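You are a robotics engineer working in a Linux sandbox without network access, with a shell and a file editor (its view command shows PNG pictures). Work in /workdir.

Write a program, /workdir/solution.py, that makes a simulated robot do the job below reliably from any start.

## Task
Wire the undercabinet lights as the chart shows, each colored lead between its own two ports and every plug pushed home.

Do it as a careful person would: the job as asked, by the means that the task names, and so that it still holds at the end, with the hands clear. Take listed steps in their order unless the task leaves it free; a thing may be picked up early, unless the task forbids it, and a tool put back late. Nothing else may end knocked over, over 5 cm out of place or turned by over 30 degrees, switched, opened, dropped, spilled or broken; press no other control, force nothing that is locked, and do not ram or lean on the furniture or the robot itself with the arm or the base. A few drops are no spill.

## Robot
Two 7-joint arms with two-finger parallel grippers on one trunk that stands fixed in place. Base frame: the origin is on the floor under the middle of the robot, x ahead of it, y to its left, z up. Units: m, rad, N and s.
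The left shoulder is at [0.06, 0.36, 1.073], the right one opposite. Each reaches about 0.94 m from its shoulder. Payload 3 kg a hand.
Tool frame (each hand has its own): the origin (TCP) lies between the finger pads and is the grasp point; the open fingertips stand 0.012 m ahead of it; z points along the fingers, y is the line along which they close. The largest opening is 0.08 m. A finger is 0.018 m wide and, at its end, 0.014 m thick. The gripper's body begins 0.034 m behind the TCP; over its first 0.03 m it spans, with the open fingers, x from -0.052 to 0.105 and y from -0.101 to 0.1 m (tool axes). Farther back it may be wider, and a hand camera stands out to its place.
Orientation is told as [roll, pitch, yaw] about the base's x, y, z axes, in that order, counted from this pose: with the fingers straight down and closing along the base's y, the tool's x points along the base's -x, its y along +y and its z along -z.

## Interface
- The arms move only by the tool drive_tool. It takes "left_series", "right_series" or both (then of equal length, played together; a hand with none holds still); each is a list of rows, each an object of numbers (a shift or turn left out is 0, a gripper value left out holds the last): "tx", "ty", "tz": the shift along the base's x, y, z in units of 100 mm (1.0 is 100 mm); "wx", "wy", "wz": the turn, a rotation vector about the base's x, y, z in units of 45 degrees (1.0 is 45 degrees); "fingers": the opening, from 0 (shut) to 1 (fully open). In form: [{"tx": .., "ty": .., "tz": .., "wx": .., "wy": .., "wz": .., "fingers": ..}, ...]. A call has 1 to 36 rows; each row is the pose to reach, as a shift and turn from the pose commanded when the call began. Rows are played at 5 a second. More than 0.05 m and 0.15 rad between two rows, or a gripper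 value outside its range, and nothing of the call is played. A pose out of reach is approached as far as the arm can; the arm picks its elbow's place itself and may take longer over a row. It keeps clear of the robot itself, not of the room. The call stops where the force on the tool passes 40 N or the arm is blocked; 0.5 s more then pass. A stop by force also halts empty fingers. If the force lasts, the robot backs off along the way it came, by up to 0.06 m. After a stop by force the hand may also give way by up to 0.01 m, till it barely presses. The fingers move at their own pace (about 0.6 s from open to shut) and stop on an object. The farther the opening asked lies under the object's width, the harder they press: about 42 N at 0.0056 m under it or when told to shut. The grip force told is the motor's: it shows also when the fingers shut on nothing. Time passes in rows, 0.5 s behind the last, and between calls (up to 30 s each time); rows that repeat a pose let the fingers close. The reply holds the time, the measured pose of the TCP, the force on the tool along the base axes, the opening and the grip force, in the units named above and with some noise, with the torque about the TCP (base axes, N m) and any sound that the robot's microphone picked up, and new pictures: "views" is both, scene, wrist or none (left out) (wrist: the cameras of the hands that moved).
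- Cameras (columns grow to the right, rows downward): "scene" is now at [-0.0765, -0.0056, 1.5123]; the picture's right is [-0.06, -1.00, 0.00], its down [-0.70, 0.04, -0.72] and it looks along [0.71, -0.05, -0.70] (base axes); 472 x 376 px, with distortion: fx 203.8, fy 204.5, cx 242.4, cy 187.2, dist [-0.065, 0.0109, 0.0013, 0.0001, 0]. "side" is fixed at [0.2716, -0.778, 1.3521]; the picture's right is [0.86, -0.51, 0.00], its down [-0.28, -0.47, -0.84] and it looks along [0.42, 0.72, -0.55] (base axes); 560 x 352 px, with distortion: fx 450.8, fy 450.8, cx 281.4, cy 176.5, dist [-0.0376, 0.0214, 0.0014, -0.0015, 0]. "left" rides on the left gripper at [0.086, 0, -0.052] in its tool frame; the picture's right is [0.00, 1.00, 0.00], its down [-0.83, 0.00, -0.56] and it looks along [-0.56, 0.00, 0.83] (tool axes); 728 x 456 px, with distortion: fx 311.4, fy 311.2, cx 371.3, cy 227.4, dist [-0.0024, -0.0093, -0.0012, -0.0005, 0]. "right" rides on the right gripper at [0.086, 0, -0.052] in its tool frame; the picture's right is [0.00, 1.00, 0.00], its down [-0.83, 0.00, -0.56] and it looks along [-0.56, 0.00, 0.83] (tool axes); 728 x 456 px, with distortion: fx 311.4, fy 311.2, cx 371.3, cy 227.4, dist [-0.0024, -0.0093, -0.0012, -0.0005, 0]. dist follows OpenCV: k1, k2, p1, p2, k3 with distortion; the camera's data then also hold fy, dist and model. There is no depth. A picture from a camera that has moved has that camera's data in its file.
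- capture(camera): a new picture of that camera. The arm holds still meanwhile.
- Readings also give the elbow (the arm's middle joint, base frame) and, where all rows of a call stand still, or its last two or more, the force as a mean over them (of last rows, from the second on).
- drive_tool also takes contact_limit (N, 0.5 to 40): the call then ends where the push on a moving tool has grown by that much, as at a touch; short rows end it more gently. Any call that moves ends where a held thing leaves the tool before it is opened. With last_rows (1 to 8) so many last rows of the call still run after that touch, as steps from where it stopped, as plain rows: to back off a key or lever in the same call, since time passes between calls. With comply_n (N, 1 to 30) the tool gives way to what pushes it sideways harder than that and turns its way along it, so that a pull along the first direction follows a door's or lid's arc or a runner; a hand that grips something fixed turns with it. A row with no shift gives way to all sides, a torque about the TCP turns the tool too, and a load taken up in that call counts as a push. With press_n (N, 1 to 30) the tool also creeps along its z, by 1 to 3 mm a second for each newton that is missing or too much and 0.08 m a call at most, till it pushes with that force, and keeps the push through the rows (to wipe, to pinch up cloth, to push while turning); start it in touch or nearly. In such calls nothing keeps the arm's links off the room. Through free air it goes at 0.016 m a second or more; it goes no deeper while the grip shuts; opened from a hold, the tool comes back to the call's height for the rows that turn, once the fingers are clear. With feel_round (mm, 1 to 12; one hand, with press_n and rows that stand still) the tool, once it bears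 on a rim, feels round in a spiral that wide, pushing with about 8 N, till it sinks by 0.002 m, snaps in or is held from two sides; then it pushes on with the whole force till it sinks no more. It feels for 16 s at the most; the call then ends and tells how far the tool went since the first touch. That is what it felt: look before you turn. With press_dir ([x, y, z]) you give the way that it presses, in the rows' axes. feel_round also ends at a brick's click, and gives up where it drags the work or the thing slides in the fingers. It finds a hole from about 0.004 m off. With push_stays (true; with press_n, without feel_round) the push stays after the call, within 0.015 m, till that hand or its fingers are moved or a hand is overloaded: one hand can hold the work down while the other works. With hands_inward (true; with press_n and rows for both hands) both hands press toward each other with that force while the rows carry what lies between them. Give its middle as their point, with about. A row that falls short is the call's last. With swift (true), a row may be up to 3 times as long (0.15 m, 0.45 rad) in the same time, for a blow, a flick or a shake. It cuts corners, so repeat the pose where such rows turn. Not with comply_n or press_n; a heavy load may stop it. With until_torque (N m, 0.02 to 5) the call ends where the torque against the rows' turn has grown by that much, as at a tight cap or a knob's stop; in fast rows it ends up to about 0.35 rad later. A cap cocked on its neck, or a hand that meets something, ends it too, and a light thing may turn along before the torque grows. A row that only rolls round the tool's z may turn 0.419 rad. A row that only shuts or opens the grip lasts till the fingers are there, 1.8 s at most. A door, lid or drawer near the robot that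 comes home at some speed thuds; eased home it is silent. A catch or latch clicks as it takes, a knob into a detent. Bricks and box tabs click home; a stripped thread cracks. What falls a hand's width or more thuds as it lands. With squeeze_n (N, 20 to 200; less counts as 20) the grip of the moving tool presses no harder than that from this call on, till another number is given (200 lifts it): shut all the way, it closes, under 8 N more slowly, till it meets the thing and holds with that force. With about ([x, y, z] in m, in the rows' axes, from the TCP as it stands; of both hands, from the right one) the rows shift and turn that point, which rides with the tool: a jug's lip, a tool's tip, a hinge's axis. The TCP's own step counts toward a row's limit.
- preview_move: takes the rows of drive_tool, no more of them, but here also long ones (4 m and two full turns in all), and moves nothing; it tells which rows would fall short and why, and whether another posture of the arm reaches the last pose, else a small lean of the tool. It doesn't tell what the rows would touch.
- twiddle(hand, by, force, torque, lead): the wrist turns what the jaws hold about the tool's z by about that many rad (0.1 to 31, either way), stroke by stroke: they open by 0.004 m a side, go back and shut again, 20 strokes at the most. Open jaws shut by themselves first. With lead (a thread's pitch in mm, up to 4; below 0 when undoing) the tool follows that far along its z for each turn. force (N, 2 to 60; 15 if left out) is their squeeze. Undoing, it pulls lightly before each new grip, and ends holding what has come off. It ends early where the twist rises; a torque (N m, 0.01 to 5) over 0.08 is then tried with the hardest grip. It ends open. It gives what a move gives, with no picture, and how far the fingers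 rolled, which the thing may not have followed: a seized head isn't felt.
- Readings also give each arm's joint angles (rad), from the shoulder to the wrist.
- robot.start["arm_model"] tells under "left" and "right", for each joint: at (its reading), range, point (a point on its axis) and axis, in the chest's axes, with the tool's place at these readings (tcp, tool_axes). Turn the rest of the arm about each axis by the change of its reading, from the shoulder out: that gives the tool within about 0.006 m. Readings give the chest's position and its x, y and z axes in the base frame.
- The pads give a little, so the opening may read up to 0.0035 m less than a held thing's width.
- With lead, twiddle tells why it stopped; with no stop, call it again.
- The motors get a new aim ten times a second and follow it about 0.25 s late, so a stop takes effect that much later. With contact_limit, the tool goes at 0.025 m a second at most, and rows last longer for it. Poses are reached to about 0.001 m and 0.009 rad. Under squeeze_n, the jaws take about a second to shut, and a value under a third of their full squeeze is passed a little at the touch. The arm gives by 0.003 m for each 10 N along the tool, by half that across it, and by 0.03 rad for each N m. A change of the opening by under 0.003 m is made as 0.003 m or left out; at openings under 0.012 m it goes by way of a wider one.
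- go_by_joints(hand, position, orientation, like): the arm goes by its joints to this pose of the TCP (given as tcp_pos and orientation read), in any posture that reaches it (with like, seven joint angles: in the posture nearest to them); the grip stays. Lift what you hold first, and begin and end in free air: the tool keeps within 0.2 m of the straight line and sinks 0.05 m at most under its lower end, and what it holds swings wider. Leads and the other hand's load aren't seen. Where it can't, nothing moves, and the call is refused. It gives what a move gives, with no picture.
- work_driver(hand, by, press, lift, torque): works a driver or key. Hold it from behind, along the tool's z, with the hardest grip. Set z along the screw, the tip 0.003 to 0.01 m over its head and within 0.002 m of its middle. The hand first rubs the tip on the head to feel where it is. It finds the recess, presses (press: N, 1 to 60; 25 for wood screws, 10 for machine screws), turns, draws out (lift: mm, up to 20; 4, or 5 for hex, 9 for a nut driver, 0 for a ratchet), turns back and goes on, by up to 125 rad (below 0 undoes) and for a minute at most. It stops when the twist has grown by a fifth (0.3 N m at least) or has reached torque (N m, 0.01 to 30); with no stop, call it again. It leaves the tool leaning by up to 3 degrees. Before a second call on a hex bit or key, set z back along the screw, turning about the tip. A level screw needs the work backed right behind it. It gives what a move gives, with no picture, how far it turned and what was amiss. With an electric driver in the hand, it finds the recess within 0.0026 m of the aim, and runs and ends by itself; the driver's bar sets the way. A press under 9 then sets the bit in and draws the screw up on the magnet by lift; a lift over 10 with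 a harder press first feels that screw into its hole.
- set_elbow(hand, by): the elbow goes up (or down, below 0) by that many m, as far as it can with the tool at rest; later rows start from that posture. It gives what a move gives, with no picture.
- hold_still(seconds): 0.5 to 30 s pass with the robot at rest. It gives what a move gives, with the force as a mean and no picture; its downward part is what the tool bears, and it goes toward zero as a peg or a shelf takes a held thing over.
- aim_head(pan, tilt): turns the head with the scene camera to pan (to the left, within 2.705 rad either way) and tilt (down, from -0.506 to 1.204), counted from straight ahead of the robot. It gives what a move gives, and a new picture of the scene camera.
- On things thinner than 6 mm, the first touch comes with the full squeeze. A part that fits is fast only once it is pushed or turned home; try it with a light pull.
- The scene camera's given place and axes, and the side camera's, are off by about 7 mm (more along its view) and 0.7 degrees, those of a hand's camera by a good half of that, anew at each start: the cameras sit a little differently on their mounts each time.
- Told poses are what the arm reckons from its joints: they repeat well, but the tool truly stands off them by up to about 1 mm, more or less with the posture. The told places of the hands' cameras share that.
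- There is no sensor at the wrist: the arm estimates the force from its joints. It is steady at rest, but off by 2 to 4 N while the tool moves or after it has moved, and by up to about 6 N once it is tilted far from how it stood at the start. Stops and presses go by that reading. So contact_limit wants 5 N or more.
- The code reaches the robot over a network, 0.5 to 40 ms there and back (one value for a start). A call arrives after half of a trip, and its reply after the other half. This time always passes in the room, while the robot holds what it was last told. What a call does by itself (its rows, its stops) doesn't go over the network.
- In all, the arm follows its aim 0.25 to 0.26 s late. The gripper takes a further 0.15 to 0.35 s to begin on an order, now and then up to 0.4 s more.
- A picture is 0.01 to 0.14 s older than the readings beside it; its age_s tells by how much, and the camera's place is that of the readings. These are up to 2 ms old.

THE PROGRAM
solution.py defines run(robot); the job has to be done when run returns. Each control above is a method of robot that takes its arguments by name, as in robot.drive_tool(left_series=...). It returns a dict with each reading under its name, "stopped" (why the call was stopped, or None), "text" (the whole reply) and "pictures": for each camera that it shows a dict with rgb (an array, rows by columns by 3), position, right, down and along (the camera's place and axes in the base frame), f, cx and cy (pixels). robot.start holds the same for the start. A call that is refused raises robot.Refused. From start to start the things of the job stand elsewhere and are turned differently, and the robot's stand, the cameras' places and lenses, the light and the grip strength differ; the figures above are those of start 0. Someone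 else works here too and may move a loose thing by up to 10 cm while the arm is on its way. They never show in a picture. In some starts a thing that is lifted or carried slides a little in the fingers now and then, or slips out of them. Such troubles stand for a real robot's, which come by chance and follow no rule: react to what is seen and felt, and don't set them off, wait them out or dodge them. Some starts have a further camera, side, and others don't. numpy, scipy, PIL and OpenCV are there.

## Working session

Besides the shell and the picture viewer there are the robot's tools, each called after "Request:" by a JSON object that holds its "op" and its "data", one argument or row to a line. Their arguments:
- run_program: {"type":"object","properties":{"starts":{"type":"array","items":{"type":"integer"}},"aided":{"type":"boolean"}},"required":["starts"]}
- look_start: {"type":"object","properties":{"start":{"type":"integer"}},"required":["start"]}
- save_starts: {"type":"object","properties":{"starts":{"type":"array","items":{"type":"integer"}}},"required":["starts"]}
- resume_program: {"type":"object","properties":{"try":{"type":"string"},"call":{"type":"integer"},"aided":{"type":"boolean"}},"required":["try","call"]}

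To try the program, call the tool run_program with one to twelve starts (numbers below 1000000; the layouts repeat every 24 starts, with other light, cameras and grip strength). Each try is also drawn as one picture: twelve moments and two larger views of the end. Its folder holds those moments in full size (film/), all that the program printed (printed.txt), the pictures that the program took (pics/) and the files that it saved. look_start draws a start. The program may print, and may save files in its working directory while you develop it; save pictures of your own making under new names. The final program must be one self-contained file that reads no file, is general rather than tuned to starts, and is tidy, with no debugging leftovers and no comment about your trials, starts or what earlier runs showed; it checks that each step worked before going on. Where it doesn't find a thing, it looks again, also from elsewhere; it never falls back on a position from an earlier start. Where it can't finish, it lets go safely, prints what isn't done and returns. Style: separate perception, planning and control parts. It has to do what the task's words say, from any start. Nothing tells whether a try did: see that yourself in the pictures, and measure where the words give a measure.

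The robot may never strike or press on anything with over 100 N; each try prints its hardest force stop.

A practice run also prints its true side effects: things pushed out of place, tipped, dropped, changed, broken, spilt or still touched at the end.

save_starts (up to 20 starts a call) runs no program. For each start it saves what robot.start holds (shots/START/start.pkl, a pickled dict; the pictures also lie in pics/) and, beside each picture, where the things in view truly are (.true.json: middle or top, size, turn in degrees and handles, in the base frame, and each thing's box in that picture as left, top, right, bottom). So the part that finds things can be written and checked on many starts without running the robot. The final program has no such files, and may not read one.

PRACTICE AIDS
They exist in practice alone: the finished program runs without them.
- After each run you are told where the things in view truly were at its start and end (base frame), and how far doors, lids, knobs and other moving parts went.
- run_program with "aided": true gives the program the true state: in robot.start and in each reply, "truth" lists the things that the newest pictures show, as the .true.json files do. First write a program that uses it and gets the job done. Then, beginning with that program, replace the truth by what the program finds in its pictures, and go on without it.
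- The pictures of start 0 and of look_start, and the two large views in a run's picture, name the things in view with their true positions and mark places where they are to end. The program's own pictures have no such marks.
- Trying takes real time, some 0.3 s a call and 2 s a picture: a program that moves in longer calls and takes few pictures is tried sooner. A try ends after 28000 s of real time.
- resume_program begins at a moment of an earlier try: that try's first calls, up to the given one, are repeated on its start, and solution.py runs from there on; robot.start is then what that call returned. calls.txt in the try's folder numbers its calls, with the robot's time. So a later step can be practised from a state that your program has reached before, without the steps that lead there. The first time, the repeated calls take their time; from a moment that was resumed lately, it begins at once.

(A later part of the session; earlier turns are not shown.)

```bash
cd /workdir/dev; cat src/00_head.py src/50_grasps.py src/55_order.py
```

```text
"""Wire the undercabinet lights as the chart shows.

The two hand cameras calibrate themselves, find the bench, the row of ports and the
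chart, and then survey the leads before every move.  A planner picks the next plug so
that wired leads cover loose plugs as little as possible; a plug that cannot be taken
where it lies is first moved to a free place.

Unless a name says otherwise, places are given in the bench frame: x into the ports
(zero at the devices' fronts), y to the left along the row, z up from the bench top.
"""
import itertools
from collections import Counter
from dataclasses import dataclass, field, replace
from functools import cache, cached_property

import cv2
import numpy as np
from scipy import ndimage
from scipy.optimize import least_squares
from scipy.spatial.transform import Rotation

# --------------------------------------------------------------------------------------
# Sizes of the parts (m) and plain geometry
# --------------------------------------------------------------------------------------

COLOURS = ("red", "yellow", "green", "blue", "black", "white")
SIDES = ("left", "right")

PLUG_HALF = 0.007  # half the width of a plug's square body
PLUG_FRONT = 0.014  # this and the next three: along the plug's axis, from its middle
PLUG_REAR = -0.012
PIN_TIP = 0.024
SLEEVE_END = -0.024
CORD_RADIUS = 0.0023
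CORD_LENGTH = 0.315
HOLE_RADIUS = 0.0032
DEVICE_TOP = 0.074
BENCH_DEPTH = 0.245  # from the devices to the front edge
BENCH_HALF_WIDTH = 0.55
PORT_BAND = np.array([0.02, 0.05])  # heights between which ports are looked for

UP = np.array([0.0, 0.0, 1.0])
FINGERS_DOWN = np.diag([-1.0, 1.0, -1.0])


class Trouble(Exception):
    """Something that the job needs could not be found or done."""


def unit(v):
    v = np.asarray(v, float)
    return v / np.maximum(np.linalg.norm(v, axis=-1, keepdims=True), 1e-12)


def wrap(angle):
    return (angle + np.pi) % (2 * np.pi) - np.pi


def frame(heading=0.0, rise=0.0, roll=0.0):
    """Axes whose x has this heading, rises by this angle and is rolled about itself."""
    angles = np.stack(np.broadcast_arrays(heading, np.negative(rise), roll), -1)
    return Rotation.from_euler("ZYX", angles).as_matrix()


def tool_axes(heading=0.0, tilt=0.0, roll=0.0):
    """Tool axes with the fingers down, leaning by tilt toward the heading."""
    return frame(heading, 0.0, roll) @ frame(0.0, tilt) @ FINGERS_DOWN


def turn_between(start, end):
    return Rotation.from_matrix(end @ start.T).as_rotvec()


def resample(points, count):
    """Evenly spaced points along a polyline."""
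    run = np.r_[0.0, np.cumsum(np.linalg.norm(np.diff(points, axis=0), axis=1))]
    at = np.linspace(0.0, run[-1], count)
    return np.stack([np.interp(at, run, column) for column in points.T], 1)


def path_length(points):
    return np.linalg.norm(np.diff(points, axis=-2), axis=-1).sum(-1)


def ramp(value, zero_at, one_at):
    return np.clip((value - zero_at) / (one_at - zero_at), 0.0, 1.0)


@dataclass(frozen=True, eq=False)
class Pose:
    """A place and a set of axes (columns)."""

    p: np.ndarray
    axes: np.ndarray

    def __matmul__(self, other):
        return Pose(self.apply(other.p), self.axes @ other.axes)

    def apply(self, points):
        return np.asarray(points) @ self.axes.T + self.p

    def inverse(self):
        return Pose(-self.p @ self.axes, self.axes.T)

    def shifted(self, shift):
        return Pose(self.p + shift, self.axes)

    @property
    def heading(self):
        return np.arctan2(self.axes[1, 0], self.axes[0, 0])

    @property
    def rise(self):
        return np.arcsin(self.axes[2, 0])


SAME_PLACE = Pose(np.zeros(3), np.eye(3))


# --------------------------------------------------------------------------------------
# Planning: where the hand can go and how it takes hold
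# --------------------------------------------------------------------------------------

FINGER_HALF = 0.009  # this and the following: the hand in its tool frame
FINGERTIP = 0.012
FINGER_THICKNESS = 0.014
HAND_BOXES = np.array([[(-0.021, -0.101, -0.2), (0.021, 0.101, -0.034)],
                       [(-0.030, -0.101, -0.2), (0.030, 0.101, -0.060)],
                       [(-0.052, -0.017, -0.2), (0.0, 0.017, -0.045)],
                       [(0.060, -0.016, -0.2), (0.090, 0.016, -0.050)]])
HAND_POINTS = np.array([(x, y, high[2]) for low, high in HAND_BOXES
                        for x in np.linspace(low[0], high[0], 4) for y in np.linspace(low[1], high[1], 7)]
                       + [(0.105, y, -0.072) for y in (-0.016, 0.016)])
SHOULDERS = {"left": np.array([0.06, 0.36, 1.073]), "right": np.array([0.06, -0.36, 1.073])}
HEADING_RANGES = {"left": np.radians([-150, 85]), "right": np.radians([-85, 150])}
WRIST_REACH = 0.70
RELEASE_OPENING = 0.024
IMPOSSIBLE = 1000.0


def spare_reach(shoulder, places, axes):
    """How much farther the arm could stretch at these tool poses."""
    along = axes[..., 2]
    offset = places - 0.207 * along - shoulder
    outward = unit(offset - (offset * along).sum(-1, keepdims=True) * along)
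    return WRIST_REACH - np.linalg.norm(offset - 0.088 * outward, axis=-1)


def reach_cost(shoulder, places, axes):
    spare = spare_reach(shoulder, places, axes)
    return np.where(spare > 0.0, 0.3 * ramp(spare, 0.04, 0.0) + 0.1 * ramp(spare, 0.3, 0.0), IMPOSSIBLE)


def finger_corners(openings):
    """The corners of the fingertips in the tool frame, for each opening."""
    signs = np.array(list(itertools.product((-1, 1), (-1, 1))))
    corners = np.empty((len(openings), 4, 3))
    corners[..., 0], corners[..., 2] = signs[:, 0] * FINGER_HALF, FINGERTIP
    corners[..., 1] = signs[:, 1] * (openings[:, None] / 2 + FINGER_THICKNESS)
    return corners


def fixture_cost(places, axes, openings):
    """The cost of the hand coming too near the devices, the bench top or its front edge."""
    body = np.einsum("nij,mj->nmi", axes, HAND_POINTS) + places[:, None]
    tips = np.einsum("nij,nmj->nmi", axes, finger_corners(openings)) + places[:, None]
    points = np.concatenate([body, tips], 1)
    room = np.maximum(-points[..., 0], points[..., 2] - DEVICE_TOP).min(1)
    room = np.minimum(room, body[..., 2].min(1) - 0.012)
    refused = (room < 0.003) | (places[:, 0] < 0.01 - BENCH_DEPTH)
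    return np.where(refused, IMPOSSIBLE, 0.5 * ramp(room, 0.008, 0.003))


def bare_places(views, shoulder):
    """Two places of the bench top, free of leads, that the hand on this shoulder can touch."""
    outward = np.sign(shoulder[1]) * np.arange(0.14, 0.4, 0.01)
    places = np.array(list(itertools.product(np.arange(0.04 - BENCH_DEPTH, -0.064, 0.01), outward, [0.0])))
    costs = share_of_leads(views, places) + 0.02 * (abs(places[:, 1]) + reach_cost(shoulder, places, FINGERS_DOWN))
    first = places[costs.argmin()]
    return first, places[(costs + (np.linalg.norm(places - first, axis=1) < 0.06)).argmin()]


def spheres_of(plug, body=True, cord=slice(None)):
    """Rows of centre, radius, and the costs of meeting the sphere with a finger or the hand's body."""
    rows = [(*centre, CORD_RADIUS, 6.0, 0.3) for centre in plug.cord[cord]]
    if body:
        cost = 12.0 if plug.port is None else 100.0
        rows += [(*plug.pose.apply((x, 0.0, 0.0)), radius, cost, cost) for x, radius in (
            (0.021, 0.003), (0.008, 0.008), (0.001, 0.008), (-0.006, 0.008), (-0.016, 0.0045), (-0.021, 0.004))]
    return np.reshape(rows, (-1, 6))


def clutter_cost(places, axes, openings, spheres, margin=0.0):
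    """The cost of what the hand would land on or shut in, coming down along its fingers."""
    near = (spheres[:, :2] > places[:, :2].min(0) - 0.13) & (spheres[:, :2] < places[:, :2].max(0) + 0.13)
    spheres = spheres[near.all(1)]
    local = (spheres[:, :3] - places[:, None]) @ axes
    radii, finger_costs, body_costs = spheres[:, 3:].T
    x, y, z = np.moveaxis(local, 2, 0)
    outer = np.reshape(openings, (-1, 1)) / 2 + FINGER_THICKNESS + 0.012 * ramp(z, -0.006, -0.026)
    room = np.maximum.reduce([abs(x) - FINGER_HALF, abs(y) - outer, z - FINGERTIP + 0.002]) - radii
    cost = (finger_costs * ramp(room, 0.005 + margin, -0.002) ** 2).max(1, initial=0.0)
    high = spheres[:, 2] > 0.015
    for start, end in HAND_BOXES:
        room = np.maximum(start - local[:, high], local[:, high] - end).max(-1) - radii[high]
        cost += (body_costs[high] * ramp(room, 0.004, -0.001) ** 2).max(1, initial=0.0)
    return cost


@dataclass(frozen=True, eq=False)
class Scene:
    """What the planner knows; misses are tool poses at which taking hold has failed."""

    plugs: list
    ports: np.ndarray
    shoulders: dict
    misses: list

    def partners(self, plug):
        return [other for other in self.plugs if other.colour == plug.colour and other is not plug]

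    def spheres_around(self, plug, partner_cord=slice(None)):
        """The spheres of all the other plugs and their cords."""
        return np.vstack([np.zeros((0, 6))] + [
            spheres_of(other, cord=partner_cord if other.colour == plug.colour else slice(None))
            for other in self.plugs if other is not plug])

    def repetition_cost(self, places, axes):
        return sum(3.0 * (np.linalg.norm(places - miss.p, axis=1) < 0.008) * (axes[..., 1] @ miss.axes[:, 1] > 0.97)
                   for miss in self.misses)


@dataclass(frozen=True, eq=False)
class Grasp:
    """A way to take hold.

    width is that of what the fingers will hold, tail the length of cord between them and
    the plug, and grip the plug's pose in the tool frame once they are shut.
    """

    side: str
    tool: Pose
    opening: float
    width: float
    tail: float
    grip: Pose
    cost: float

    @property
    def on_cord(self):
        return self.tail > 0.0


class Holds:
    """The many ways to close the fingers on one spot (a pose along a lead), as arrays."""

    def __init__(self, plug, spot, tail, spheres, scene, reverse=False):
        self.tail, on_cord = tail, tail > 0.0
        twist, tilt, slack, raised = (a.ravel() for a in np.meshgrid(
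            np.radians([0, -10, 10, -20, 20, -32, 32]), np.radians([6, 12, 18, 24]), (0.013, 0.007),
            [0.0] if on_cord else (0.0, 0.004)))
        heading, rise = (spot.heading + np.pi, -spot.rise) if reverse else (spot.heading, spot.rise)
        self.width = 2 * (CORD_RADIUS if on_cord else PLUG_HALF * abs(frame(heading)[:, 1] @ spot.axes[:, 1:]).sum())
        self.headings = wrap(heading + twist)
        self.axes = tool_axes(self.headings, tilt + rise)
        self.openings = self.width / np.cos(twist) + 2 * FINGER_HALF * np.tan(abs(twist)) + slack
        sag = -np.einsum("nj,nmj->nm", self.axes[:, 2], finger_corners(self.openings)).min(1)
        lowest = (max(0.0, spot.p[2] - 0.016) if on_cord
                  else max(0.0012, spot.p[2] - 0.006 - FINGER_HALF * abs(np.sin(rise))))
        self.places = spot.p - 0.007 * self.axes[..., 2]
        self.places[:, 2] = lowest + raised + sag
        self.costs = (0.8 * (twist / 0.5) ** 2 + 1.5 * abs(tilt - np.radians(12)) + 0.4 * (slack < 0.01)
                      + 1.5 * (raised > 0) + fixture_cost(self.places, self.axes, self.openings)
                      + clutter_cost(self.places, self.axes, self.openings, spheres)
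                      + scene.repetition_cost(self.places, self.axes))
        plug_places = spot.p + frame(twist) @ (plug.pose.p - spot.p)
        self.grip_places = np.einsum("nji,nj->ni", self.axes, plug_places - self.places)
        self.grip_axes = self.axes.transpose(0, 2, 1) @ frame(plug.pose.heading + twist, plug.pose.rise)

    def best(self, side, shoulder, extra_costs):
        low, high = HEADING_RANGES[side]
        usable = (self.headings > low) & (self.headings < high)
        costs = np.where(usable, self.costs + reach_cost(shoulder, self.places, self.axes), IMPOSSIBLE) + extra_costs
        k = costs.argmin()
        return Grasp(side, Pose(self.places[k], self.axes[k]), self.openings[k], self.width, self.tail,
                     Pose(self.grip_places[k], self.grip_axes[k]), costs[k])


def body_spot(plug, along):
    return plug.pose @ Pose(np.array([along, 0.0, 0.0]), np.eye(3))


def cord_spot(plug, k):
    x, y, z = unit(plug.cord[k - 1] - plug.cord[k + 1])
    return Pose(plug.cord[k], frame(np.arctan2(y, x), np.clip(np.arcsin(z), -0.2, 0.2)))


def wiring_grasp(plug, mouth, scene):
    """The best grasp with which one hand can take the plug and push it into this port."""
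    spheres = np.vstack([scene.spheres_around(plug), spheres_of(plug, False, slice(12, None))])
    grasps = []
    for along, extra in ((-0.002, 0.0), (-0.005, 0.15), (-0.008, 0.7)):
        holds = Holds(plug, body_spot(plug, along), 0.0, spheres, scene)
        axes = holds.grip_axes.transpose(0, 2, 1)
        places = home_pose(mouth).p - np.einsum("nij,nj->ni", axes, holds.grip_places)
        at_port = extra + fixture_cost(places, axes, np.full(len(places), RELEASE_OPENING))
        grasps += [holds.best(side, shoulder, at_port + reach_cost(shoulder, places + (0.01, 0.0, 0.0), axes))
                   for side, shoulder in scene.shoulders.items()]
    return min(grasps, key=lambda grasp: grasp.cost)


def shifting_grasps(plug, scene):
    """For each hand, the best grasp on the plug or its cord that is good enough to move it."""
    spheres = scene.spheres_around(plug)
    spots = [(cord_spot(plug, k), path_length(plug.cord[:k + 1]), 0.6 + 0.1 * k)
             for k in range(1, len(plug.cord) - 2, 2)]
    if not plug.hidden:
        spots += [(body_spot(plug, along), 0.0, 20 * abs(along)) for along in (0.008, 0.001, -0.006, -0.011)]
    grasps = {side: [] for side in scene.shoulders}
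    for spot, tail, extra in spots:
        for reverse in (False, True)[:1 + (abs(spot.heading) > 1.0)]:
            holds = Holds(plug, spot, tail, spheres, scene, reverse)
            for side, shoulder in scene.shoulders.items():
                grasps[side].append(holds.best(side, shoulder, extra))
    return [min(group, key=lambda grasp: grasp.cost) for group in grasps.values() if group]


def resting_place(grasp, plug, mouth, scene):
    """Where to lay a held plug so that it is easy to wire: the tool's pose and its cost."""
    x, y, heading = (a.ravel() for a in np.meshgrid(np.arange(-0.2, -0.06, 0.015),
                                                    plug.pose.p[1] + np.arange(-0.15, 0.151, 0.015),
                                                    np.radians([0, -25, 25, -60, 60])))
    spots = np.stack([x, y, np.full_like(x, PLUG_HALF)], 1)
    held = grasp.tool @ grasp.grip
    turn = wrap(heading - held.heading)
    axes = frame(turn) @ grasp.tool.axes
    places = spots + frame(turn) @ (grasp.tool.p - held.p)
    places[:, 2] = grasp.tool.p[2] + 0.001 - (0.0 if grasp.on_cord else max(held.p[2] - PLUG_HALF, 0.0))
    slack = grasp.on_cord * np.linalg.norm(grasp.grip.p)
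    moved = np.linalg.norm(spots - plug.pose.p, axis=1)
    pull = np.linalg.norm(places - plug.pose.p, axis=1) - np.linalg.norm(grasp.tool.p - plug.pose.p)

    costs = 2.0 * moved + 4.0 * ramp(moved, 0.02 + 0.5 * slack, 0.01) + 4.0 * abs(y - mouth[1]) + 1.2 * heading ** 2
    costs += 0.3 * abs(turn) + ramp(x, -0.1, -0.06) * (1.0 + 6.0 * abs(heading)) + 0.5 * ramp(x, -0.17, -0.2)
    costs += ramp(grasp.tail, 0.04, 0.09) * (8.0 * ramp(pull, 0.06, 0.0) + 2.0 * abs(turn))
    for partner in scene.partners(plug):
        span = np.linalg.norm(spots - partner.pose.p, axis=1)
        costs += 5.0 * ramp(span, 0.19, 0.28) + 2.0 * ramp(span, 0.07, 0.03)
        if partner.port is not None:
            stretch = np.linalg.norm(places - partner.cord[0], axis=1) / (CORD_LENGTH - grasp.tail)
            costs += 8.0 * ramp(stretch, 0.7, 0.88) + IMPOSSIBLE * (stretch > 0.88)
            costs += 3.0 * ramp((y - partner.pose.p[1]) * np.sign(mouth[1] - partner.pose.p[1]), 0.06, 0.02)
    low, high = HEADING_RANGES[grasp.side]
    tool_heading = Pose(grasp.tool.p, grasp.tool.axes @ FINGERS_DOWN).heading + turn
    costs[(tool_heading < low) | (tool_heading > high) | (abs(turn) > 2.4)] = IMPOSSIBLE
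    costs += fixture_cost(places, axes, np.full(len(places), grasp.opening))
    costs += reach_cost(scene.shoulders[grasp.side], places, axes)
    usual = tool_axes(0.0, np.radians(18))
    onward = [np.minimum(spare_reach(shoulder, spots + 0.008 * UP, usual), 0.02)
              for shoulder in scene.shoulders.values() if spare_reach(shoulder, mouth + 0.008 * UP, usual) > -0.01]
    costs += 30.0 * (0.02 - np.max(onward or [0.0], 0))

    few = np.argsort(costs)[:400]
    spheres = scene.spheres_around(plug, partner_cord=slice(14))
    costs = costs[few] + 0.5 * clutter_cost(places[few], axes[few], grasp.opening, spheres)
    costs += clutter_cost(spots[few] + (-0.003, 0.0, 0.007), tool_axes(heading[few], np.radians(12)),
                          0.027, spheres, margin=0.012 + 0.2 * slack)
    best = few[costs.argmin()]
    return Pose(places[best], axes[best]), costs.min()


# --------------------------------------------------------------------------------------
# Planning: what to do next
# --------------------------------------------------------------------------------------

SHIFTING_COST = 2.0
SNAGGING_COST = 3.0  # for a grasp that is likely to carry another cord along to the port


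def winding(plug):
    """How far the cord turns to the left on its way from the plug, counted from straight back."""
    steps = np.diff(np.vstack([plug.pose.p, plug.cord[:31]]), axis=0)
    return np.unwrap(np.r_[plug.pose.heading, np.arctan2(-steps[:, 1], -steps[:, 0])])[-1]


def assign_ports(plugs, ports, chart):
    """The port for each loose plug, chosen so that its lead ends up without a twist."""
    targets = {}
    for colour in COLOURS:
        loose = [plug for plug in plugs if plug.colour == colour and plug.port is None]
        free = [port for port, wanted in enumerate(chart)
                if wanted == colour and all(plug.port != port for plug in plugs)]
        if len(loose) < len(free):
            free.sort(key=lambda port: min((abs(ports[port, 1] - plug.pose.p[1]) for plug in loose), default=0))
        targets.update(zip(sorted(loose, key=lambda plug: -winding(plug) - 8.0 * plug.pose.p[1]), free))
    return targets


def hanging_loop(left, right):
    """The plan view of a springy lead between the poses of its left and right plug."""
    start, end = (pose.apply((SLEEVE_END, 0.0, 0.0))[:2] for pose in (left, right))
    s = (np.arange(40) + 0.5) / 40
    straight = left.heading + np.pi + (np.pi + right.heading - left.heading) * s
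    bends = np.stack([s * (1 - s), s * (1 - s) * (1 - 2 * s)], 1)

    def cord(shape):
        angles = straight + bends @ shape
        return start + np.cumsum(np.stack([np.cos(angles), np.sin(angles)], 1), 0) * CORD_LENGTH / len(s)

    shape = least_squares(lambda shape: np.r_[cord(shape)[-1] - end, 0.0005 * shape], np.zeros(2), max_nfev=20).x
    return np.vstack([left.p[:2], start, cord(shape), right.p[:2]])


def covering(points, plug, doubt):
    """From 0 to 1: how likely these points (plan view) keep the fingers off the plug."""
    x, y = ((points - plug.pose.p[:2]) @ frame(plug.pose.heading)[:2, :2]).T
    room = np.maximum(abs(x + 0.004) - 0.011, abs(y) - 0.026).min()
    return float(ramp(room, doubt, -doubt / 2))


def covering_by_lead(pair, wired, loose, targets, ports):
    """How much one lead covers each loose plug once these of its plugs are wired."""
    pair = sorted(pair, key=lambda plug: targets.get(plug, plug.port))
    if not wired or len(pair) < 2:
        points = np.vstack([spheres_of(plug)[:, :2] for plug in pair])
        return np.array([0.0 if plug in pair else covering(points, plug, 0.004) for plug in loose])
    loop = hanging_loop(*(home_pose(ports[targets[plug]]) if plug in wired else plug.pose for plug in pair))
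    wired_end = (loop if pair[0] in wired else loop[::-1])[:len(loop) // 3]
    doubt = 0.025 if any(plug in loose and plug not in wired for plug in pair) else 0.015
    return np.array([covering(wired_end if plug in pair else loop, plug, doubt) for plug in loose])


def trouble_ahead(targets, scene):
    """For each loose plug: how much covering is still to come, at best, if it is wired first."""
    loose = list(targets)
    pairs = [pair for colour in COLOURS if (pair := [plug for plug in scene.plugs if plug.colour == colour])]

    @cache
    def covered(lead, wired):
        return covering_by_lead(pairs[lead], wired, loose, targets, scene.ports)

    @cache
    def least(wired):
        now = sum(covered(lead, wired.intersection(pair)) for lead, pair in enumerate(pairs))
        return min((now[k] + least(wired | {plug}) for k, plug in enumerate(loose) if plug not in wired), default=0.0)

    return {plug: least(frozenset([plug])) for plug in loose}


@dataclass(frozen=True, eq=False)
class Errand:
    """Take a plug and wire it to its port or, if rest is given, only lay it down there."""

    plug: Plug
    port: int
    grasp: Grasp | None
    cost: float
    rest: Pose | None = None


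def plan_errand(plug, port, scene, shifting):
    errands = [Errand(plug, port, None, IMPOSSIBLE)]
    if shifting:
        for grasp in shifting_grasps(plug, scene):
            if grasp.cost < IMPOSSIBLE:
                rest, cost = resting_place(grasp, plug, scene.ports[port], scene)
                errands.append(Errand(plug, port, grasp, SHIFTING_COST + grasp.cost + 0.3 * cost, rest))
    elif not plug.hidden:
        grasp = wiring_grasp(plug, scene.ports[port], scene)
        errands.append(Errand(plug, port, grasp, grasp.cost + SNAGGING_COST * ramp(grasp.cost, 4.5, 6.0)))
    return min(errands, key=lambda errand: errand.cost)


def urgency(plug, mouth, scene):
    """A half wired lead is best finished soon, the more so if wiring others will not free its plug."""
    wired = [other for other in scene.plugs if other.port is not None]
    if all(other.colour != plug.colour for other in wired):
        return 0.0
    return 5.0 if wiring_grasp(plug, mouth, replace(scene, plugs=wired + [plug])).cost > 3.0 else 1.0


def next_errand(scene, chart, tries):
    """The most promising errand, or None; tries counts earlier errands by port and kind."""
    targets = assign_ports(scene.plugs, scene.ports, chart)
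    ahead = trouble_ahead(targets, scene)
    can_wait = {plug: 2.5 * (ahead[plug] - min(ahead.values()))
                + (4.0 if plug.hidden else -urgency(plug, scene.ports[port], scene)) for plug, port in targets.items()}
    best, least = None, IMPOSSIBLE / 10
    for shifting, (plug, port) in itertools.product((False, True), targets.items()):
        burden = can_wait[plug] + (1.5 if shifting else 0.5) * tries[port, shifting]
        if burden + SHIFTING_COST * shifting < least:
            errand = plan_errand(plug, port, scene, shifting)
            if errand.cost + burden < least:
                best, least = errand, errand.cost + burden
    return best
```

```bash
cd /workdir/dev; cat src/70_arms.py src/75_hand.py src/90_job.py
```

```text
# --------------------------------------------------------------------------------------
# Control: moving the arms
# --------------------------------------------------------------------------------------

FULL_OPENING = 0.08
ROWS_PER_SECOND = 5
TRAVEL, CARRY, CREEP = 0.24, 0.16, 0.025  # speeds in m/s


@dataclass(frozen=True, eq=False)
class Step:
    """Go straight to a tool pose (None: stay), with the fingers set to this opening."""

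    pose: Pose | None = None
    speed: float = TRAVEL
    opening: float | None = None


class Arm:
    """One arm: its readings, its commanded pose, and its own reckoning of camera and bench."""

    def __init__(self, side, readings):
        self.side = side
        self.sign = 1.0 if side == "left" else -1.0
        self.bench = SAME_PLACE
        self.mount = SAME_PLACE
        self.read(readings)
        self.aim = self.measured

    def read(self, readings):
        turn = Rotation.from_euler("xyz", readings[f"{self.side}_orientation"]).as_matrix()
        self.measured = Pose(np.array(readings[f"{self.side}_tcp_pos"], float), turn @ FINGERS_DOWN)
        self.opening = readings[f"{self.side}_gripper_width"]
        self.force = np.array(readings[f"{self.side}_wrist_force"], float)

    @property
    def pose(self):
        return self.bench.inverse() @ self.measured

    @property
    def shoulder(self):
        return self.bench.inverse().apply(SHOULDERS[self.side])

    def is_at(self, pose, distance, angle):
        return (np.linalg.norm(pose.p - self.pose.p) < distance
                and np.linalg.norm(turn_between(pose.axes, self.pose.axes)) < angle)

    def view(self, picture, opening=None):
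        return View(picture, self.opening if opening is None else opening, self.mount, self.bench.inverse())

    def within_reach(self, pose):
        """The pose, drawn toward the shoulder as far as the arm's length asks."""
        lack = max(0.02 - spare_reach(self.shoulder, pose.p, pose.axes), 0.0)
        return pose.shifted(1.2 * lack * unit((self.shoulder - pose.p) * (1.0, 1.0, 0.0)))

    def waypoints(self, steps):
        """One pose (base frame) and opening for each row."""
        points, start = [], self.aim
        for step in steps:
            end = start if step.pose is None else self.bench @ step.pose
            shift, turn = end.p - start.p, turn_between(start.axes, end.axes)
            count = int(np.ceil(max(np.linalg.norm(shift) * ROWS_PER_SECOND / step.speed,
                                    np.linalg.norm(turn) / 0.145, 1.0)))
            points += [(Pose(start.p + share * shift, Rotation.from_rotvec(share * turn).as_matrix() @ start.axes),
                        step.opening) for share in np.arange(1, count + 1) / count]
            start = end
        return points

    def row(self, pose, opening):
        values = np.r_[(pose.p - self.aim.p) / 0.1, turn_between(self.aim.axes, pose.axes) / (np.pi / 4)]
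        row = dict(zip(("tx", "ty", "tz", "wx", "wy", "wz"), values.tolist()))
        return row if opening is None else {**row, "fingers": float(ramp(opening, 0.0, FULL_OPENING))}


class Arms:
    """Both arms, driven together."""

    def __init__(self, robot):
        self.robot = robot
        self.by_side = {side: Arm(side, robot.start) for side in SIDES}

    def __iter__(self):
        return iter(self.by_side.values())

    def other(self, arm):
        return next(other for other in self if other is not arm)

    def move(self, plans, pressing=False, look=False, **options):
        """Play each arm's steps and return the last reply; a stop ends the move."""
        paths = {arm: arm.waypoints(steps) for arm, steps in plans.items()}
        length = max(map(len, paths.values()))
        for first in range(0, length, 36):
            rows = range(first, min(first + 36, length))
            pieces = {arm: [path[min(k, len(path) - 1)] for k in rows] for arm, path in paths.items()}
            series = {f"{arm.side}_series": [arm.row(*point) for point in piece] for arm, piece in pieces.items()}
            views = {"views": "wrist"} if look and rows.stop == length else {}
            reply = self.robot.drive_tool(**series, **views, **options)
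            for arm in self:
                arm.read(reply)
            for arm, piece in pieces.items():
                arm.aim = piece[-1][0]
                strayed = not pressing and not arm.is_at(arm.bench.inverse() @ arm.aim, 0.0016, 0.025)
                if reply["stopped"] or strayed or "press_n" in options:
                    arm.aim = arm.measured
            if reply["stopped"]:
                break
        return reply

    def photograph(self, plans):
        """Move, come to rest, and return a picture from each hand that was given steps."""
        reply = self.move({arm: steps + [Step()] for arm, steps in plans.items()}, look=True)
        pictures = reply.get("pictures") or {}
        return {arm: pictures.get(arm.side) or self.capture(arm) for arm in plans}

    def capture(self, arm):
        """A picture from a hand at rest; its next rows then count from where it truly came to stand."""
        arm.aim = arm.measured
        return self.robot.capture(camera=arm.side)["pictures"][arm.side]


def touch_bench(arms, places):
    """Touch the bench top lightly at a place for each arm, and return how high each found it."""

    def fingertips_at(arm, height, speed):
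        return [Step(Pose(places[arm] + (height + FINGERTIP) * UP, FINGERS_DOWN), speed, 0.0)]

    tops = {}
    for height in (0.07, 0.024):
        arms.move({arm: fingertips_at(arm, height, TRAVEL) for arm in arms})
    for arm in arms:
        if not arms.move({arm: fingertips_at(arm, -0.016, 0.5 * CREEP)}, contact_limit=7.0)["stopped"]:
            arms.move({each: fingertips_at(each, 0.1, CARRY) for each in arms})
            raise Trouble("the bench top is not where it seemed to be")
        tops[arm] = arm.pose.p[2] - FINGERTIP
        arms.move({arm: fingertips_at(arm, 0.07, CARRY)})
    return tops


# --------------------------------------------------------------------------------------
# Control: handling a plug
# --------------------------------------------------------------------------------------

CARRY_HEIGHT = 0.064
STAND_OFF = 0.038  # how far short of home the plug is lined up with its port
PIN_LENGTH = PIN_TIP - PLUG_FRONT
TAUT = 14.0  # the pull in N at which a carried lead counts as caught
FIRM = 33.0  # the force in N that seats or unseats most plugs
SEATING, UNSEATING = "snap", "pop"  # how a plug sounds as it goes home and as it comes out


class Setback(Exception):
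    """A step did not work; the hand lets go and the scene is looked at afresh."""


def backed_off(pose, distance):
    return pose.shifted(-distance * pose.axes[:, 2])


def rest_step(arm):
    """Out of the other arm's way and well above the bench."""
    return Step(Pose(np.array([-0.24, arm.shoulder[1] + 0.06 * arm.sign, 0.23]), FINGERS_DOWN))


class Handling:
    """One hand's dealings with one plug; tugged_out tells that they pulled another from its port."""

    def __init__(self, arms, grasp):
        self.arms = arms
        self.arm = arms.by_side[grasp.side]
        self.grasp = grasp
        self.grip = grasp.grip
        self.tugged_out = False

    def move(self, *steps, **options):
        reply = self.arms.move({self.arm: list(steps)}, **options)
        self.tugged_out |= UNSEATING in reply["text"]
        return reply

    @property
    def plug_pose(self):
        return self.arm.pose @ self.grip

    def tool_for(self, plug_pose):
        return plug_pose @ self.grip.inverse()

    def hover(self):
        """Bring the hand over the plug, the other out of its way, and return a close view."""
        other = self.arms.other(self.arm)
        above = backed_off(self.grasp.tool, 0.06)
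        steps = [Step(backed_off(above, 0.05), TRAVEL, self.grasp.opening), Step(above), Step()]
        self.arms.move({other: [rest_step(other)], self.arm: steps})
        if not self.arm.is_at(above, 0.005, 0.05):
            raise Setback("the hand did not get over the plug")
        return self.arm.view(self.arms.capture(self.arm))

    def take(self, grasp):
        """Come down on the plug and shut the fingers."""
        self.grasp, self.grip = grasp, grasp.grip
        above = backed_off(grasp.tool, 0.06)
        steps = [Step(backed_off(grasp.tool, 0.035), CARRY, grasp.opening)]
        if not self.arm.is_at(above, 0.003, 0.03) or abs(self.arm.opening - grasp.opening) > 0.003:
            steps[:0] = [Step(above, CARRY, grasp.opening)] * 2
        self.move(*steps)
        self.move(Step(grasp.tool, CREEP), pressing=True, contact_limit=10.0)
        if not self.arm.is_at(grasp.tool, 0.005, 0.04):
            raise Setback("something kept the fingers from coming down")
        self.move(Step(opening=0.0), pressing=True)
        if not grasp.on_cord:
            x, _, z = self.arm.pose.inverse().apply((grasp.tool @ grasp.grip).p)
            self.grip = Pose(np.array([x, 0.0, z]), grasp.grip.axes)
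        self.check_hold()

    def check_hold(self):
        low, high = (0.0008, 0.0145) if self.grasp.on_cord else (2 * PLUG_HALF - 0.0035, self.grasp.width + 0.002)
        if not low < self.arm.opening < high:
            raise Setback("the fingers do not hold the plug")

    def withdraw(self):
        """If the pin is at the devices, draw the plug straight back; return whether it is free."""
        if self.grasp.on_cord or self.plug_pose.apply((PIN_TIP, 0.0, 0.0))[0] < -0.002:
            return True
        back = self.arm.pose.shifted((-0.005 - PIN_LENGTH, 0.0, 0.0))
        reply = self.arms.move({self.arm: [Step(back, CREEP)]}, contact_limit=FIRM)
        self.check_hold()
        return not reply["stopped"]

    def carry_to(self, tool):
        """Take the plug up, over and down; return whether the lead allowed it."""
        steps = [Step(way.shifted(max(CARRY_HEIGHT - (way @ self.grip).p[2], 0.0) * UP), CARRY)
                 for way in (self.arm.pose, tool)]
        return not self.move(*steps, Step(tool, CARRY), contact_limit=TAUT)["stopped"]

    def line_up(self, mouth):
        """Carry the plug in front of its port and see how it now sits in the fingers."""
        ahead = self.tool_for(home_pose(mouth).shifted((-STAND_OFF, 0.0, 0.0)))
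        arrived = self.carry_to(ahead) and self.arm.is_at(ahead, 0.006, 0.06)
        self.check_hold()
        if not arrived:
            self.set_down(self.grasp.tool)
            raise Setback("the plug could not be carried to its port")
        view = self.arm.view(self.arms.capture(self.arm))
        error = pin_height_error(view, self.plug_pose)
        self.grip = self.grip.shifted(self.grip.axes[:, 2] * error * ramp(abs(error), 0.0008, 0.002))
        return view

    def push_home(self, mouth):
        """Push the plug into the port, feeling for the hole if need be; return whether it snapped home."""
        home = home_pose(mouth)

        def snaps(steps, **options):
            return SEATING in self.move(*steps, pressing=True, **options)["text"]

        def to_depths(speed, *depths):
            return [Step(self.tool_for(home.shifted((depth, 0.0, 0.0))), speed) for depth in depths]

        snapped = snaps(to_depths(CREEP, -0.018, -0.003), contact_limit=12.0)
        if snapped or home.p[0] - self.plug_pose.p[0] < PIN_LENGTH + 0.001:
            snapped |= snaps(to_depths(0.7 * CREEP, 0.009), contact_limit=FIRM)
        if not snapped:
            snapped = snaps([Step(), Step()], press_n=20.0, feel_round=7.0, press_dir=self.arm.bench.axes[:, 0].tolist())
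            home = Pose(np.r_[home.p[0], self.plug_pose.p[1:]], home.axes)
            snapped |= snaps(to_depths(CREEP, 0.012), contact_limit=FIRM if snapped else 40.0)
        return snapped

    def plug_in(self, mouth):
        """Return whether the plug is now home; one that a firm pull leaves in its port was so already."""
        if not self.withdraw():
            return np.linalg.norm(self.plug_pose.p - home_pose(mouth).p) < 0.008
        self.line_up(mouth)
        return self.push_home(mouth)

    def set_down(self, tool):
        """Set the plug down at this tool pose or, if its lead is caught, short of it."""
        if not self.withdraw():
            raise Setback("the plug is stuck in a port")
        arrived = self.carry_to(tool.shifted(0.012 * UP))
        if not arrived:
            self.check_hold()
            self.give_way()
            tool = self.arm.pose.shifted((tool.p[2] - self.arm.pose.p[2]) * UP)
        self.move(Step(tool, CREEP), pressing=True, contact_limit=8.0)
        if not arrived:
            raise Setback("the lead is caught")

    def give_way(self):
        """Follow the pull of a taut cord a little way, but not toward the devices if they are near."""
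        pose = self.arm.pose
        shift = 0.025 * unit(self.arm.force @ self.arm.bench.axes * (1.0, 1.0, 0.0))
        shift[0] = min(shift[0], max(-0.07 - pose.p[0], 0.0))
        self.move(Step(pose.shifted(shift), CARRY), contact_limit=TAUT)

    def let_go(self):
        """Ease off any push, open the fingers a little and draw the hand up, freeing it from cords."""
        self.move(Step(self.arm.pose, CARRY), Step(opening=max(self.arm.opening, RELEASE_OPENING)), pressing=True)
        for opening in (None, 0.05, 0.0, 0.03):
            up = backed_off(self.arm.pose, max(0.12 - self.arm.pose.p[2], 0.0))
            if not self.move(Step(up, CARRY, opening), contact_limit=TAUT)["stopped"]:
                return
            self.give_way()


# --------------------------------------------------------------------------------------
# The job
# --------------------------------------------------------------------------------------

MOST_ERRANDS = 60

# Places to look from, for both hands at once: x, the distance to the hand's own side,
# a shift to the left, z, and the tilt and heading in degrees.
OVERVIEW = ((0.60, 0.19, 0.0, 0.0, 0, 0), (0.66, 0.19, -0.06, -0.03, 12, 30),
            (0.70, 0.19, 0.0, -0.05, 22, 0), (0.66, 0.19, 0.06, -0.03, 12, -30))
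PORT_VIEWS = (((-0.12, 0.19, 0.07, 0.2, 15, -35), (-0.10, 0.19, 0.0, 0.14, 25, 0), (-0.12, 0.19, -0.07, 0.2, 15, 35)),
              ((-0.12, 0.28, 0.0, 0.14, 25, 0),), ((-0.12, 0.14, 0.0, 0.14, 30, 0),))
SURVEYS = (((-0.08, 0.15, 0.0, 0.21, -15, 0), (-0.17, 0.24, 0.0, 0.19, 0, 0)),
           ((-0.12, 0.36, 0.0, 0.22, -8, 0), (-0.24, 0.15, 0.0, 0.22, -8, 0)),
           ((-0.09, 0.27, 0.0, 0.17, -15, 0), (-0.2, 0.15, 0.0, 0.17, 0, 0)))
INSPECTION = ((-0.055, 0.14, 0.0, 0.15, -5, 0), (-0.055, 0.26, 0.0, 0.15, -5, 0))
CHART_VIEWS = ((-0.08, 0.0, 0.0, 0.26, 40, 0), (-0.04, 0.06, 0.0, 0.28, 45, 0), (-0.14, -0.05, 0.0, 0.26, 45, 0))
ASIDE = (-0.18, 0.36, 0.0, 0.22, 5, 0)


def lookout(arm, place):
    x, outward, shift, z, tilt, heading = place
    pose = Pose(np.array([x, outward * arm.sign + shift, z]), tool_axes(np.radians(heading), np.radians(tilt)))
    return [Step(arm.within_reach(pose), TRAVEL, FULL_OPENING)]


def first_that_works(attempt, choices):
    """The result of the attempt for the first choice with which it raises no Trouble."""
    for choice in choices[:-1]:
        try:
            return attempt(choice)
        except Trouble:
            continue
    return attempt(choices[-1])


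class Setup:
    """Finds the bench, the chart and the ports, and calibrates the hand cameras on the way."""

    def __init__(self, arms):
        self.arms = arms
        self.album = {arm: [(arms.robot.start["pictures"][arm.side], arm.opening)] for arm in arms}
        self.middle = 0.6 * np.mean([arm.pose.p[1] for arm in arms]) - 0.03
        self.height = min(arm.pose.p[2] for arm in arms) - 0.05

    def photograph(self, places):
        for arm, picture in self.arms.photograph({arm: lookout(arm, place) for arm, place in places.items()}).items():
            self.album[arm].append((picture, arm.opening))

    def views(self, arm):
        return [arm.view(*entry) for entry in self.album[arm]]

    def find_bench(self, shift):
        """Look around from high above for the bench and the row of devices, then feel for the top."""
        for place in np.array(OVERVIEW) + (shift, 0.0, self.middle + shift, self.height, 0.0, 0.0):
            self.photograph(dict.fromkeys(self.arms, place))
        mounts, points = {}, {}
        for arm in self.arms:
            views = self.views(arm)
            mounts[arm], points[arm] = calibrate_mount(views, matched_features(views), (24.0, 9.0, 3.0, 1.8))
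        cloud = np.vstack(list(points.values()))
        bench = find_bench(cloud, rough_top(cloud))
        for arm in self.arms:
            arm.mount, arm.bench = mounts[arm], bench
        views = [view for arm in self.arms for view in self.views(arm)[-len(OVERVIEW):]]
        touches = [bare_places(views, arm.shoulder) for arm in self.arms]
        tops = [touch_bench(self.arms, dict(zip(self.arms, places))) for places in zip(*touches)]
        for arm in self.arms:
            arm.bench = arm.bench.shifted(min(top[arm] for top in tops) * UP)

    def read_chart(self, choice):
        place, arm = choice
        self.photograph({arm: place, self.arms.other(arm): ASIDE})
        return read_chart(arm.view(*self.album[arm][-1]))

    def find_ports(self, places):
        """Look at the devices from close by, settle where each arm reckons them, and find the ports."""
        for place in places:
            self.photograph(dict.fromkeys(self.arms, place))
        for arm in [*self.arms] * 2:
            mount, bench = refine_calibration(self.views(arm))
            arm.mount, arm.bench = arm.mount @ mount, arm.bench @ bench
        for arm in self.arms:
            arm.mount = arm.mount.shifted((-finger_offset(self.views(arm)), 0.0, 0.0))
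        gap = sideways_gap(*map(self.views, self.arms))
        for arm in self.arms:
            arm.bench = arm.bench.shifted(arm.bench.axes[:, 1] * arm.sign * gap / 2)
        return find_ports([view for arm in self.arms for view in self.views(arm)], 2 * len(COLOURS))

    def ports_and_chart(self):
        first_that_works(self.find_bench, (0.0, -0.04, 0.04))
        ports = first_that_works(self.find_ports, PORT_VIEWS)
        nearer_first = sorted(self.arms, key=lambda arm: abs(arm.shoulder[1]))
        return ports, first_that_works(self.read_chart, list(itertools.product(CHART_VIEWS, nearer_first)))


class Wiring:
    """Surveys the leads and runs errands until every plug is home."""

    def __init__(self, arms, ports, chart):
        self.arms, self.ports, self.chart = arms, ports, chart
        self.filled = set()
        self.doubted = set()
        self.tries = Counter()
        self.misses = []

    def look_from(self, places):
        return [arm.view(picture) for place in places
                for arm, picture in self.arms.photograph({arm: lookout(arm, place) for arm in self.arms}).items()]

    def forget_emptied_ports(self, views):
        self.filled = {port for port in self.filled if port_evidence(views, self.chart[port], self.ports[port]) > -0.4}

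    def survey(self):
        """Find the plugs and choose an errand, looking from further places while no sure one turns up."""
        views = []
        for places in SURVEYS:
            views += self.look_from(places)
            self.forget_emptied_ports(views)
            scene = Scene(find_plugs(views, self.ports, self.chart, self.filled), self.ports,
                          {arm.side: arm.shoulder for arm in self.arms}, self.misses)
            errand = next_errand(scene, self.chart, self.tries)
            if errand and not errand.plug.hidden:
                break
        return errand, scene, views

    def all_home(self):
        """Once every port counts as filled, look closely; a plug that seems to stand out is seated anew."""
        if len(self.filled) == len(self.ports):
            views = self.look_from(INSPECTION)
            self.forget_emptied_ports(views)
            doubts = set(np.flatnonzero(standing_out(views, self.ports) > 0.0035).tolist()) - self.doubted
            self.filled -= doubts
            self.doubted |= doubts
        return len(self.filled) == len(self.ports)

    @staticmethod
    def confirm(errand, scene, views, close_view):
        """The errand and the scene, corrected by a close view."""
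        if any(has_moved(close_view, plug) for plug in scene.plugs if plug.port is None):
            raise Setback("a lead has moved")
        if errand.plug.hidden:
            return errand, scene
        colour, side, views = errand.plug.colour, errand.grasp.side, views + [close_view]
        pose, _ = settle_plug(views, colour, errand.plug.pose)
        plug = Plug(colour, pose, trace_cord(views, colour, pose))
        scene = replace(scene, plugs=[plug if other is errand.plug else other for other in scene.plugs])
        better = plan_errand(plug, errand.port, replace(scene, shoulders={side: scene.shoulders[side]}),
                             errand.rest is not None)
        if better.cost > errand.cost + 2.0:
            raise Setback("the plug is harder to take than it seemed")
        return better, scene

    def carry_out(self, errand, scene, views):
        hand = Handling(self.arms, errand.grasp)
        mouth = self.ports[errand.port]
        self.tries[errand.port, errand.rest is not None] += 1
        try:
            errand, scene = self.confirm(errand, scene, views, hand.hover())
            hand.take(errand.grasp)
            if errand.rest is not None:
                hand.set_down(errand.rest)
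            elif hand.plug_in(mouth):
                self.filled.add(errand.port)
            else:
                hand.set_down(resting_place(errand.grasp, errand.plug, mouth, scene)[0])
        except (Setback, self.arms.robot.Refused):
            self.misses.append(errand.grasp.tool)
        hand.let_go()
        if hand.tugged_out:
            self.filled -= {other.port for other in scene.partners(errand.plug)}

    def wire(self):
        for _ in range(MOST_ERRANDS):
            errand, scene, views = self.survey()
            if errand is None:
                break
            self.carry_out(errand, scene, views)
            if self.all_home():
                break
        self.arms.move({arm: [rest_step(arm)] for arm in self.arms})

    def report(self):
        missing = [f"{colour} in port {port + 1} from the left"
                   for port, colour in enumerate(self.chart) if port not in self.filled]
        return "Not done: " + ", ".join(missing) + "." if missing else "All plugs are home."


def run(robot):
    arms = Arms(robot)
    try:
        wiring = Wiring(arms, *Setup(arms).ports_and_chart())
    except (Trouble, robot.Refused) as trouble:
        print(f"Nothing is wired: {trouble}.")
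        return
    try:
        wiring.wire()
    except robot.Refused as refusal:
        print(f"A move was refused: {refusal}")
    print(wiring.report())
```

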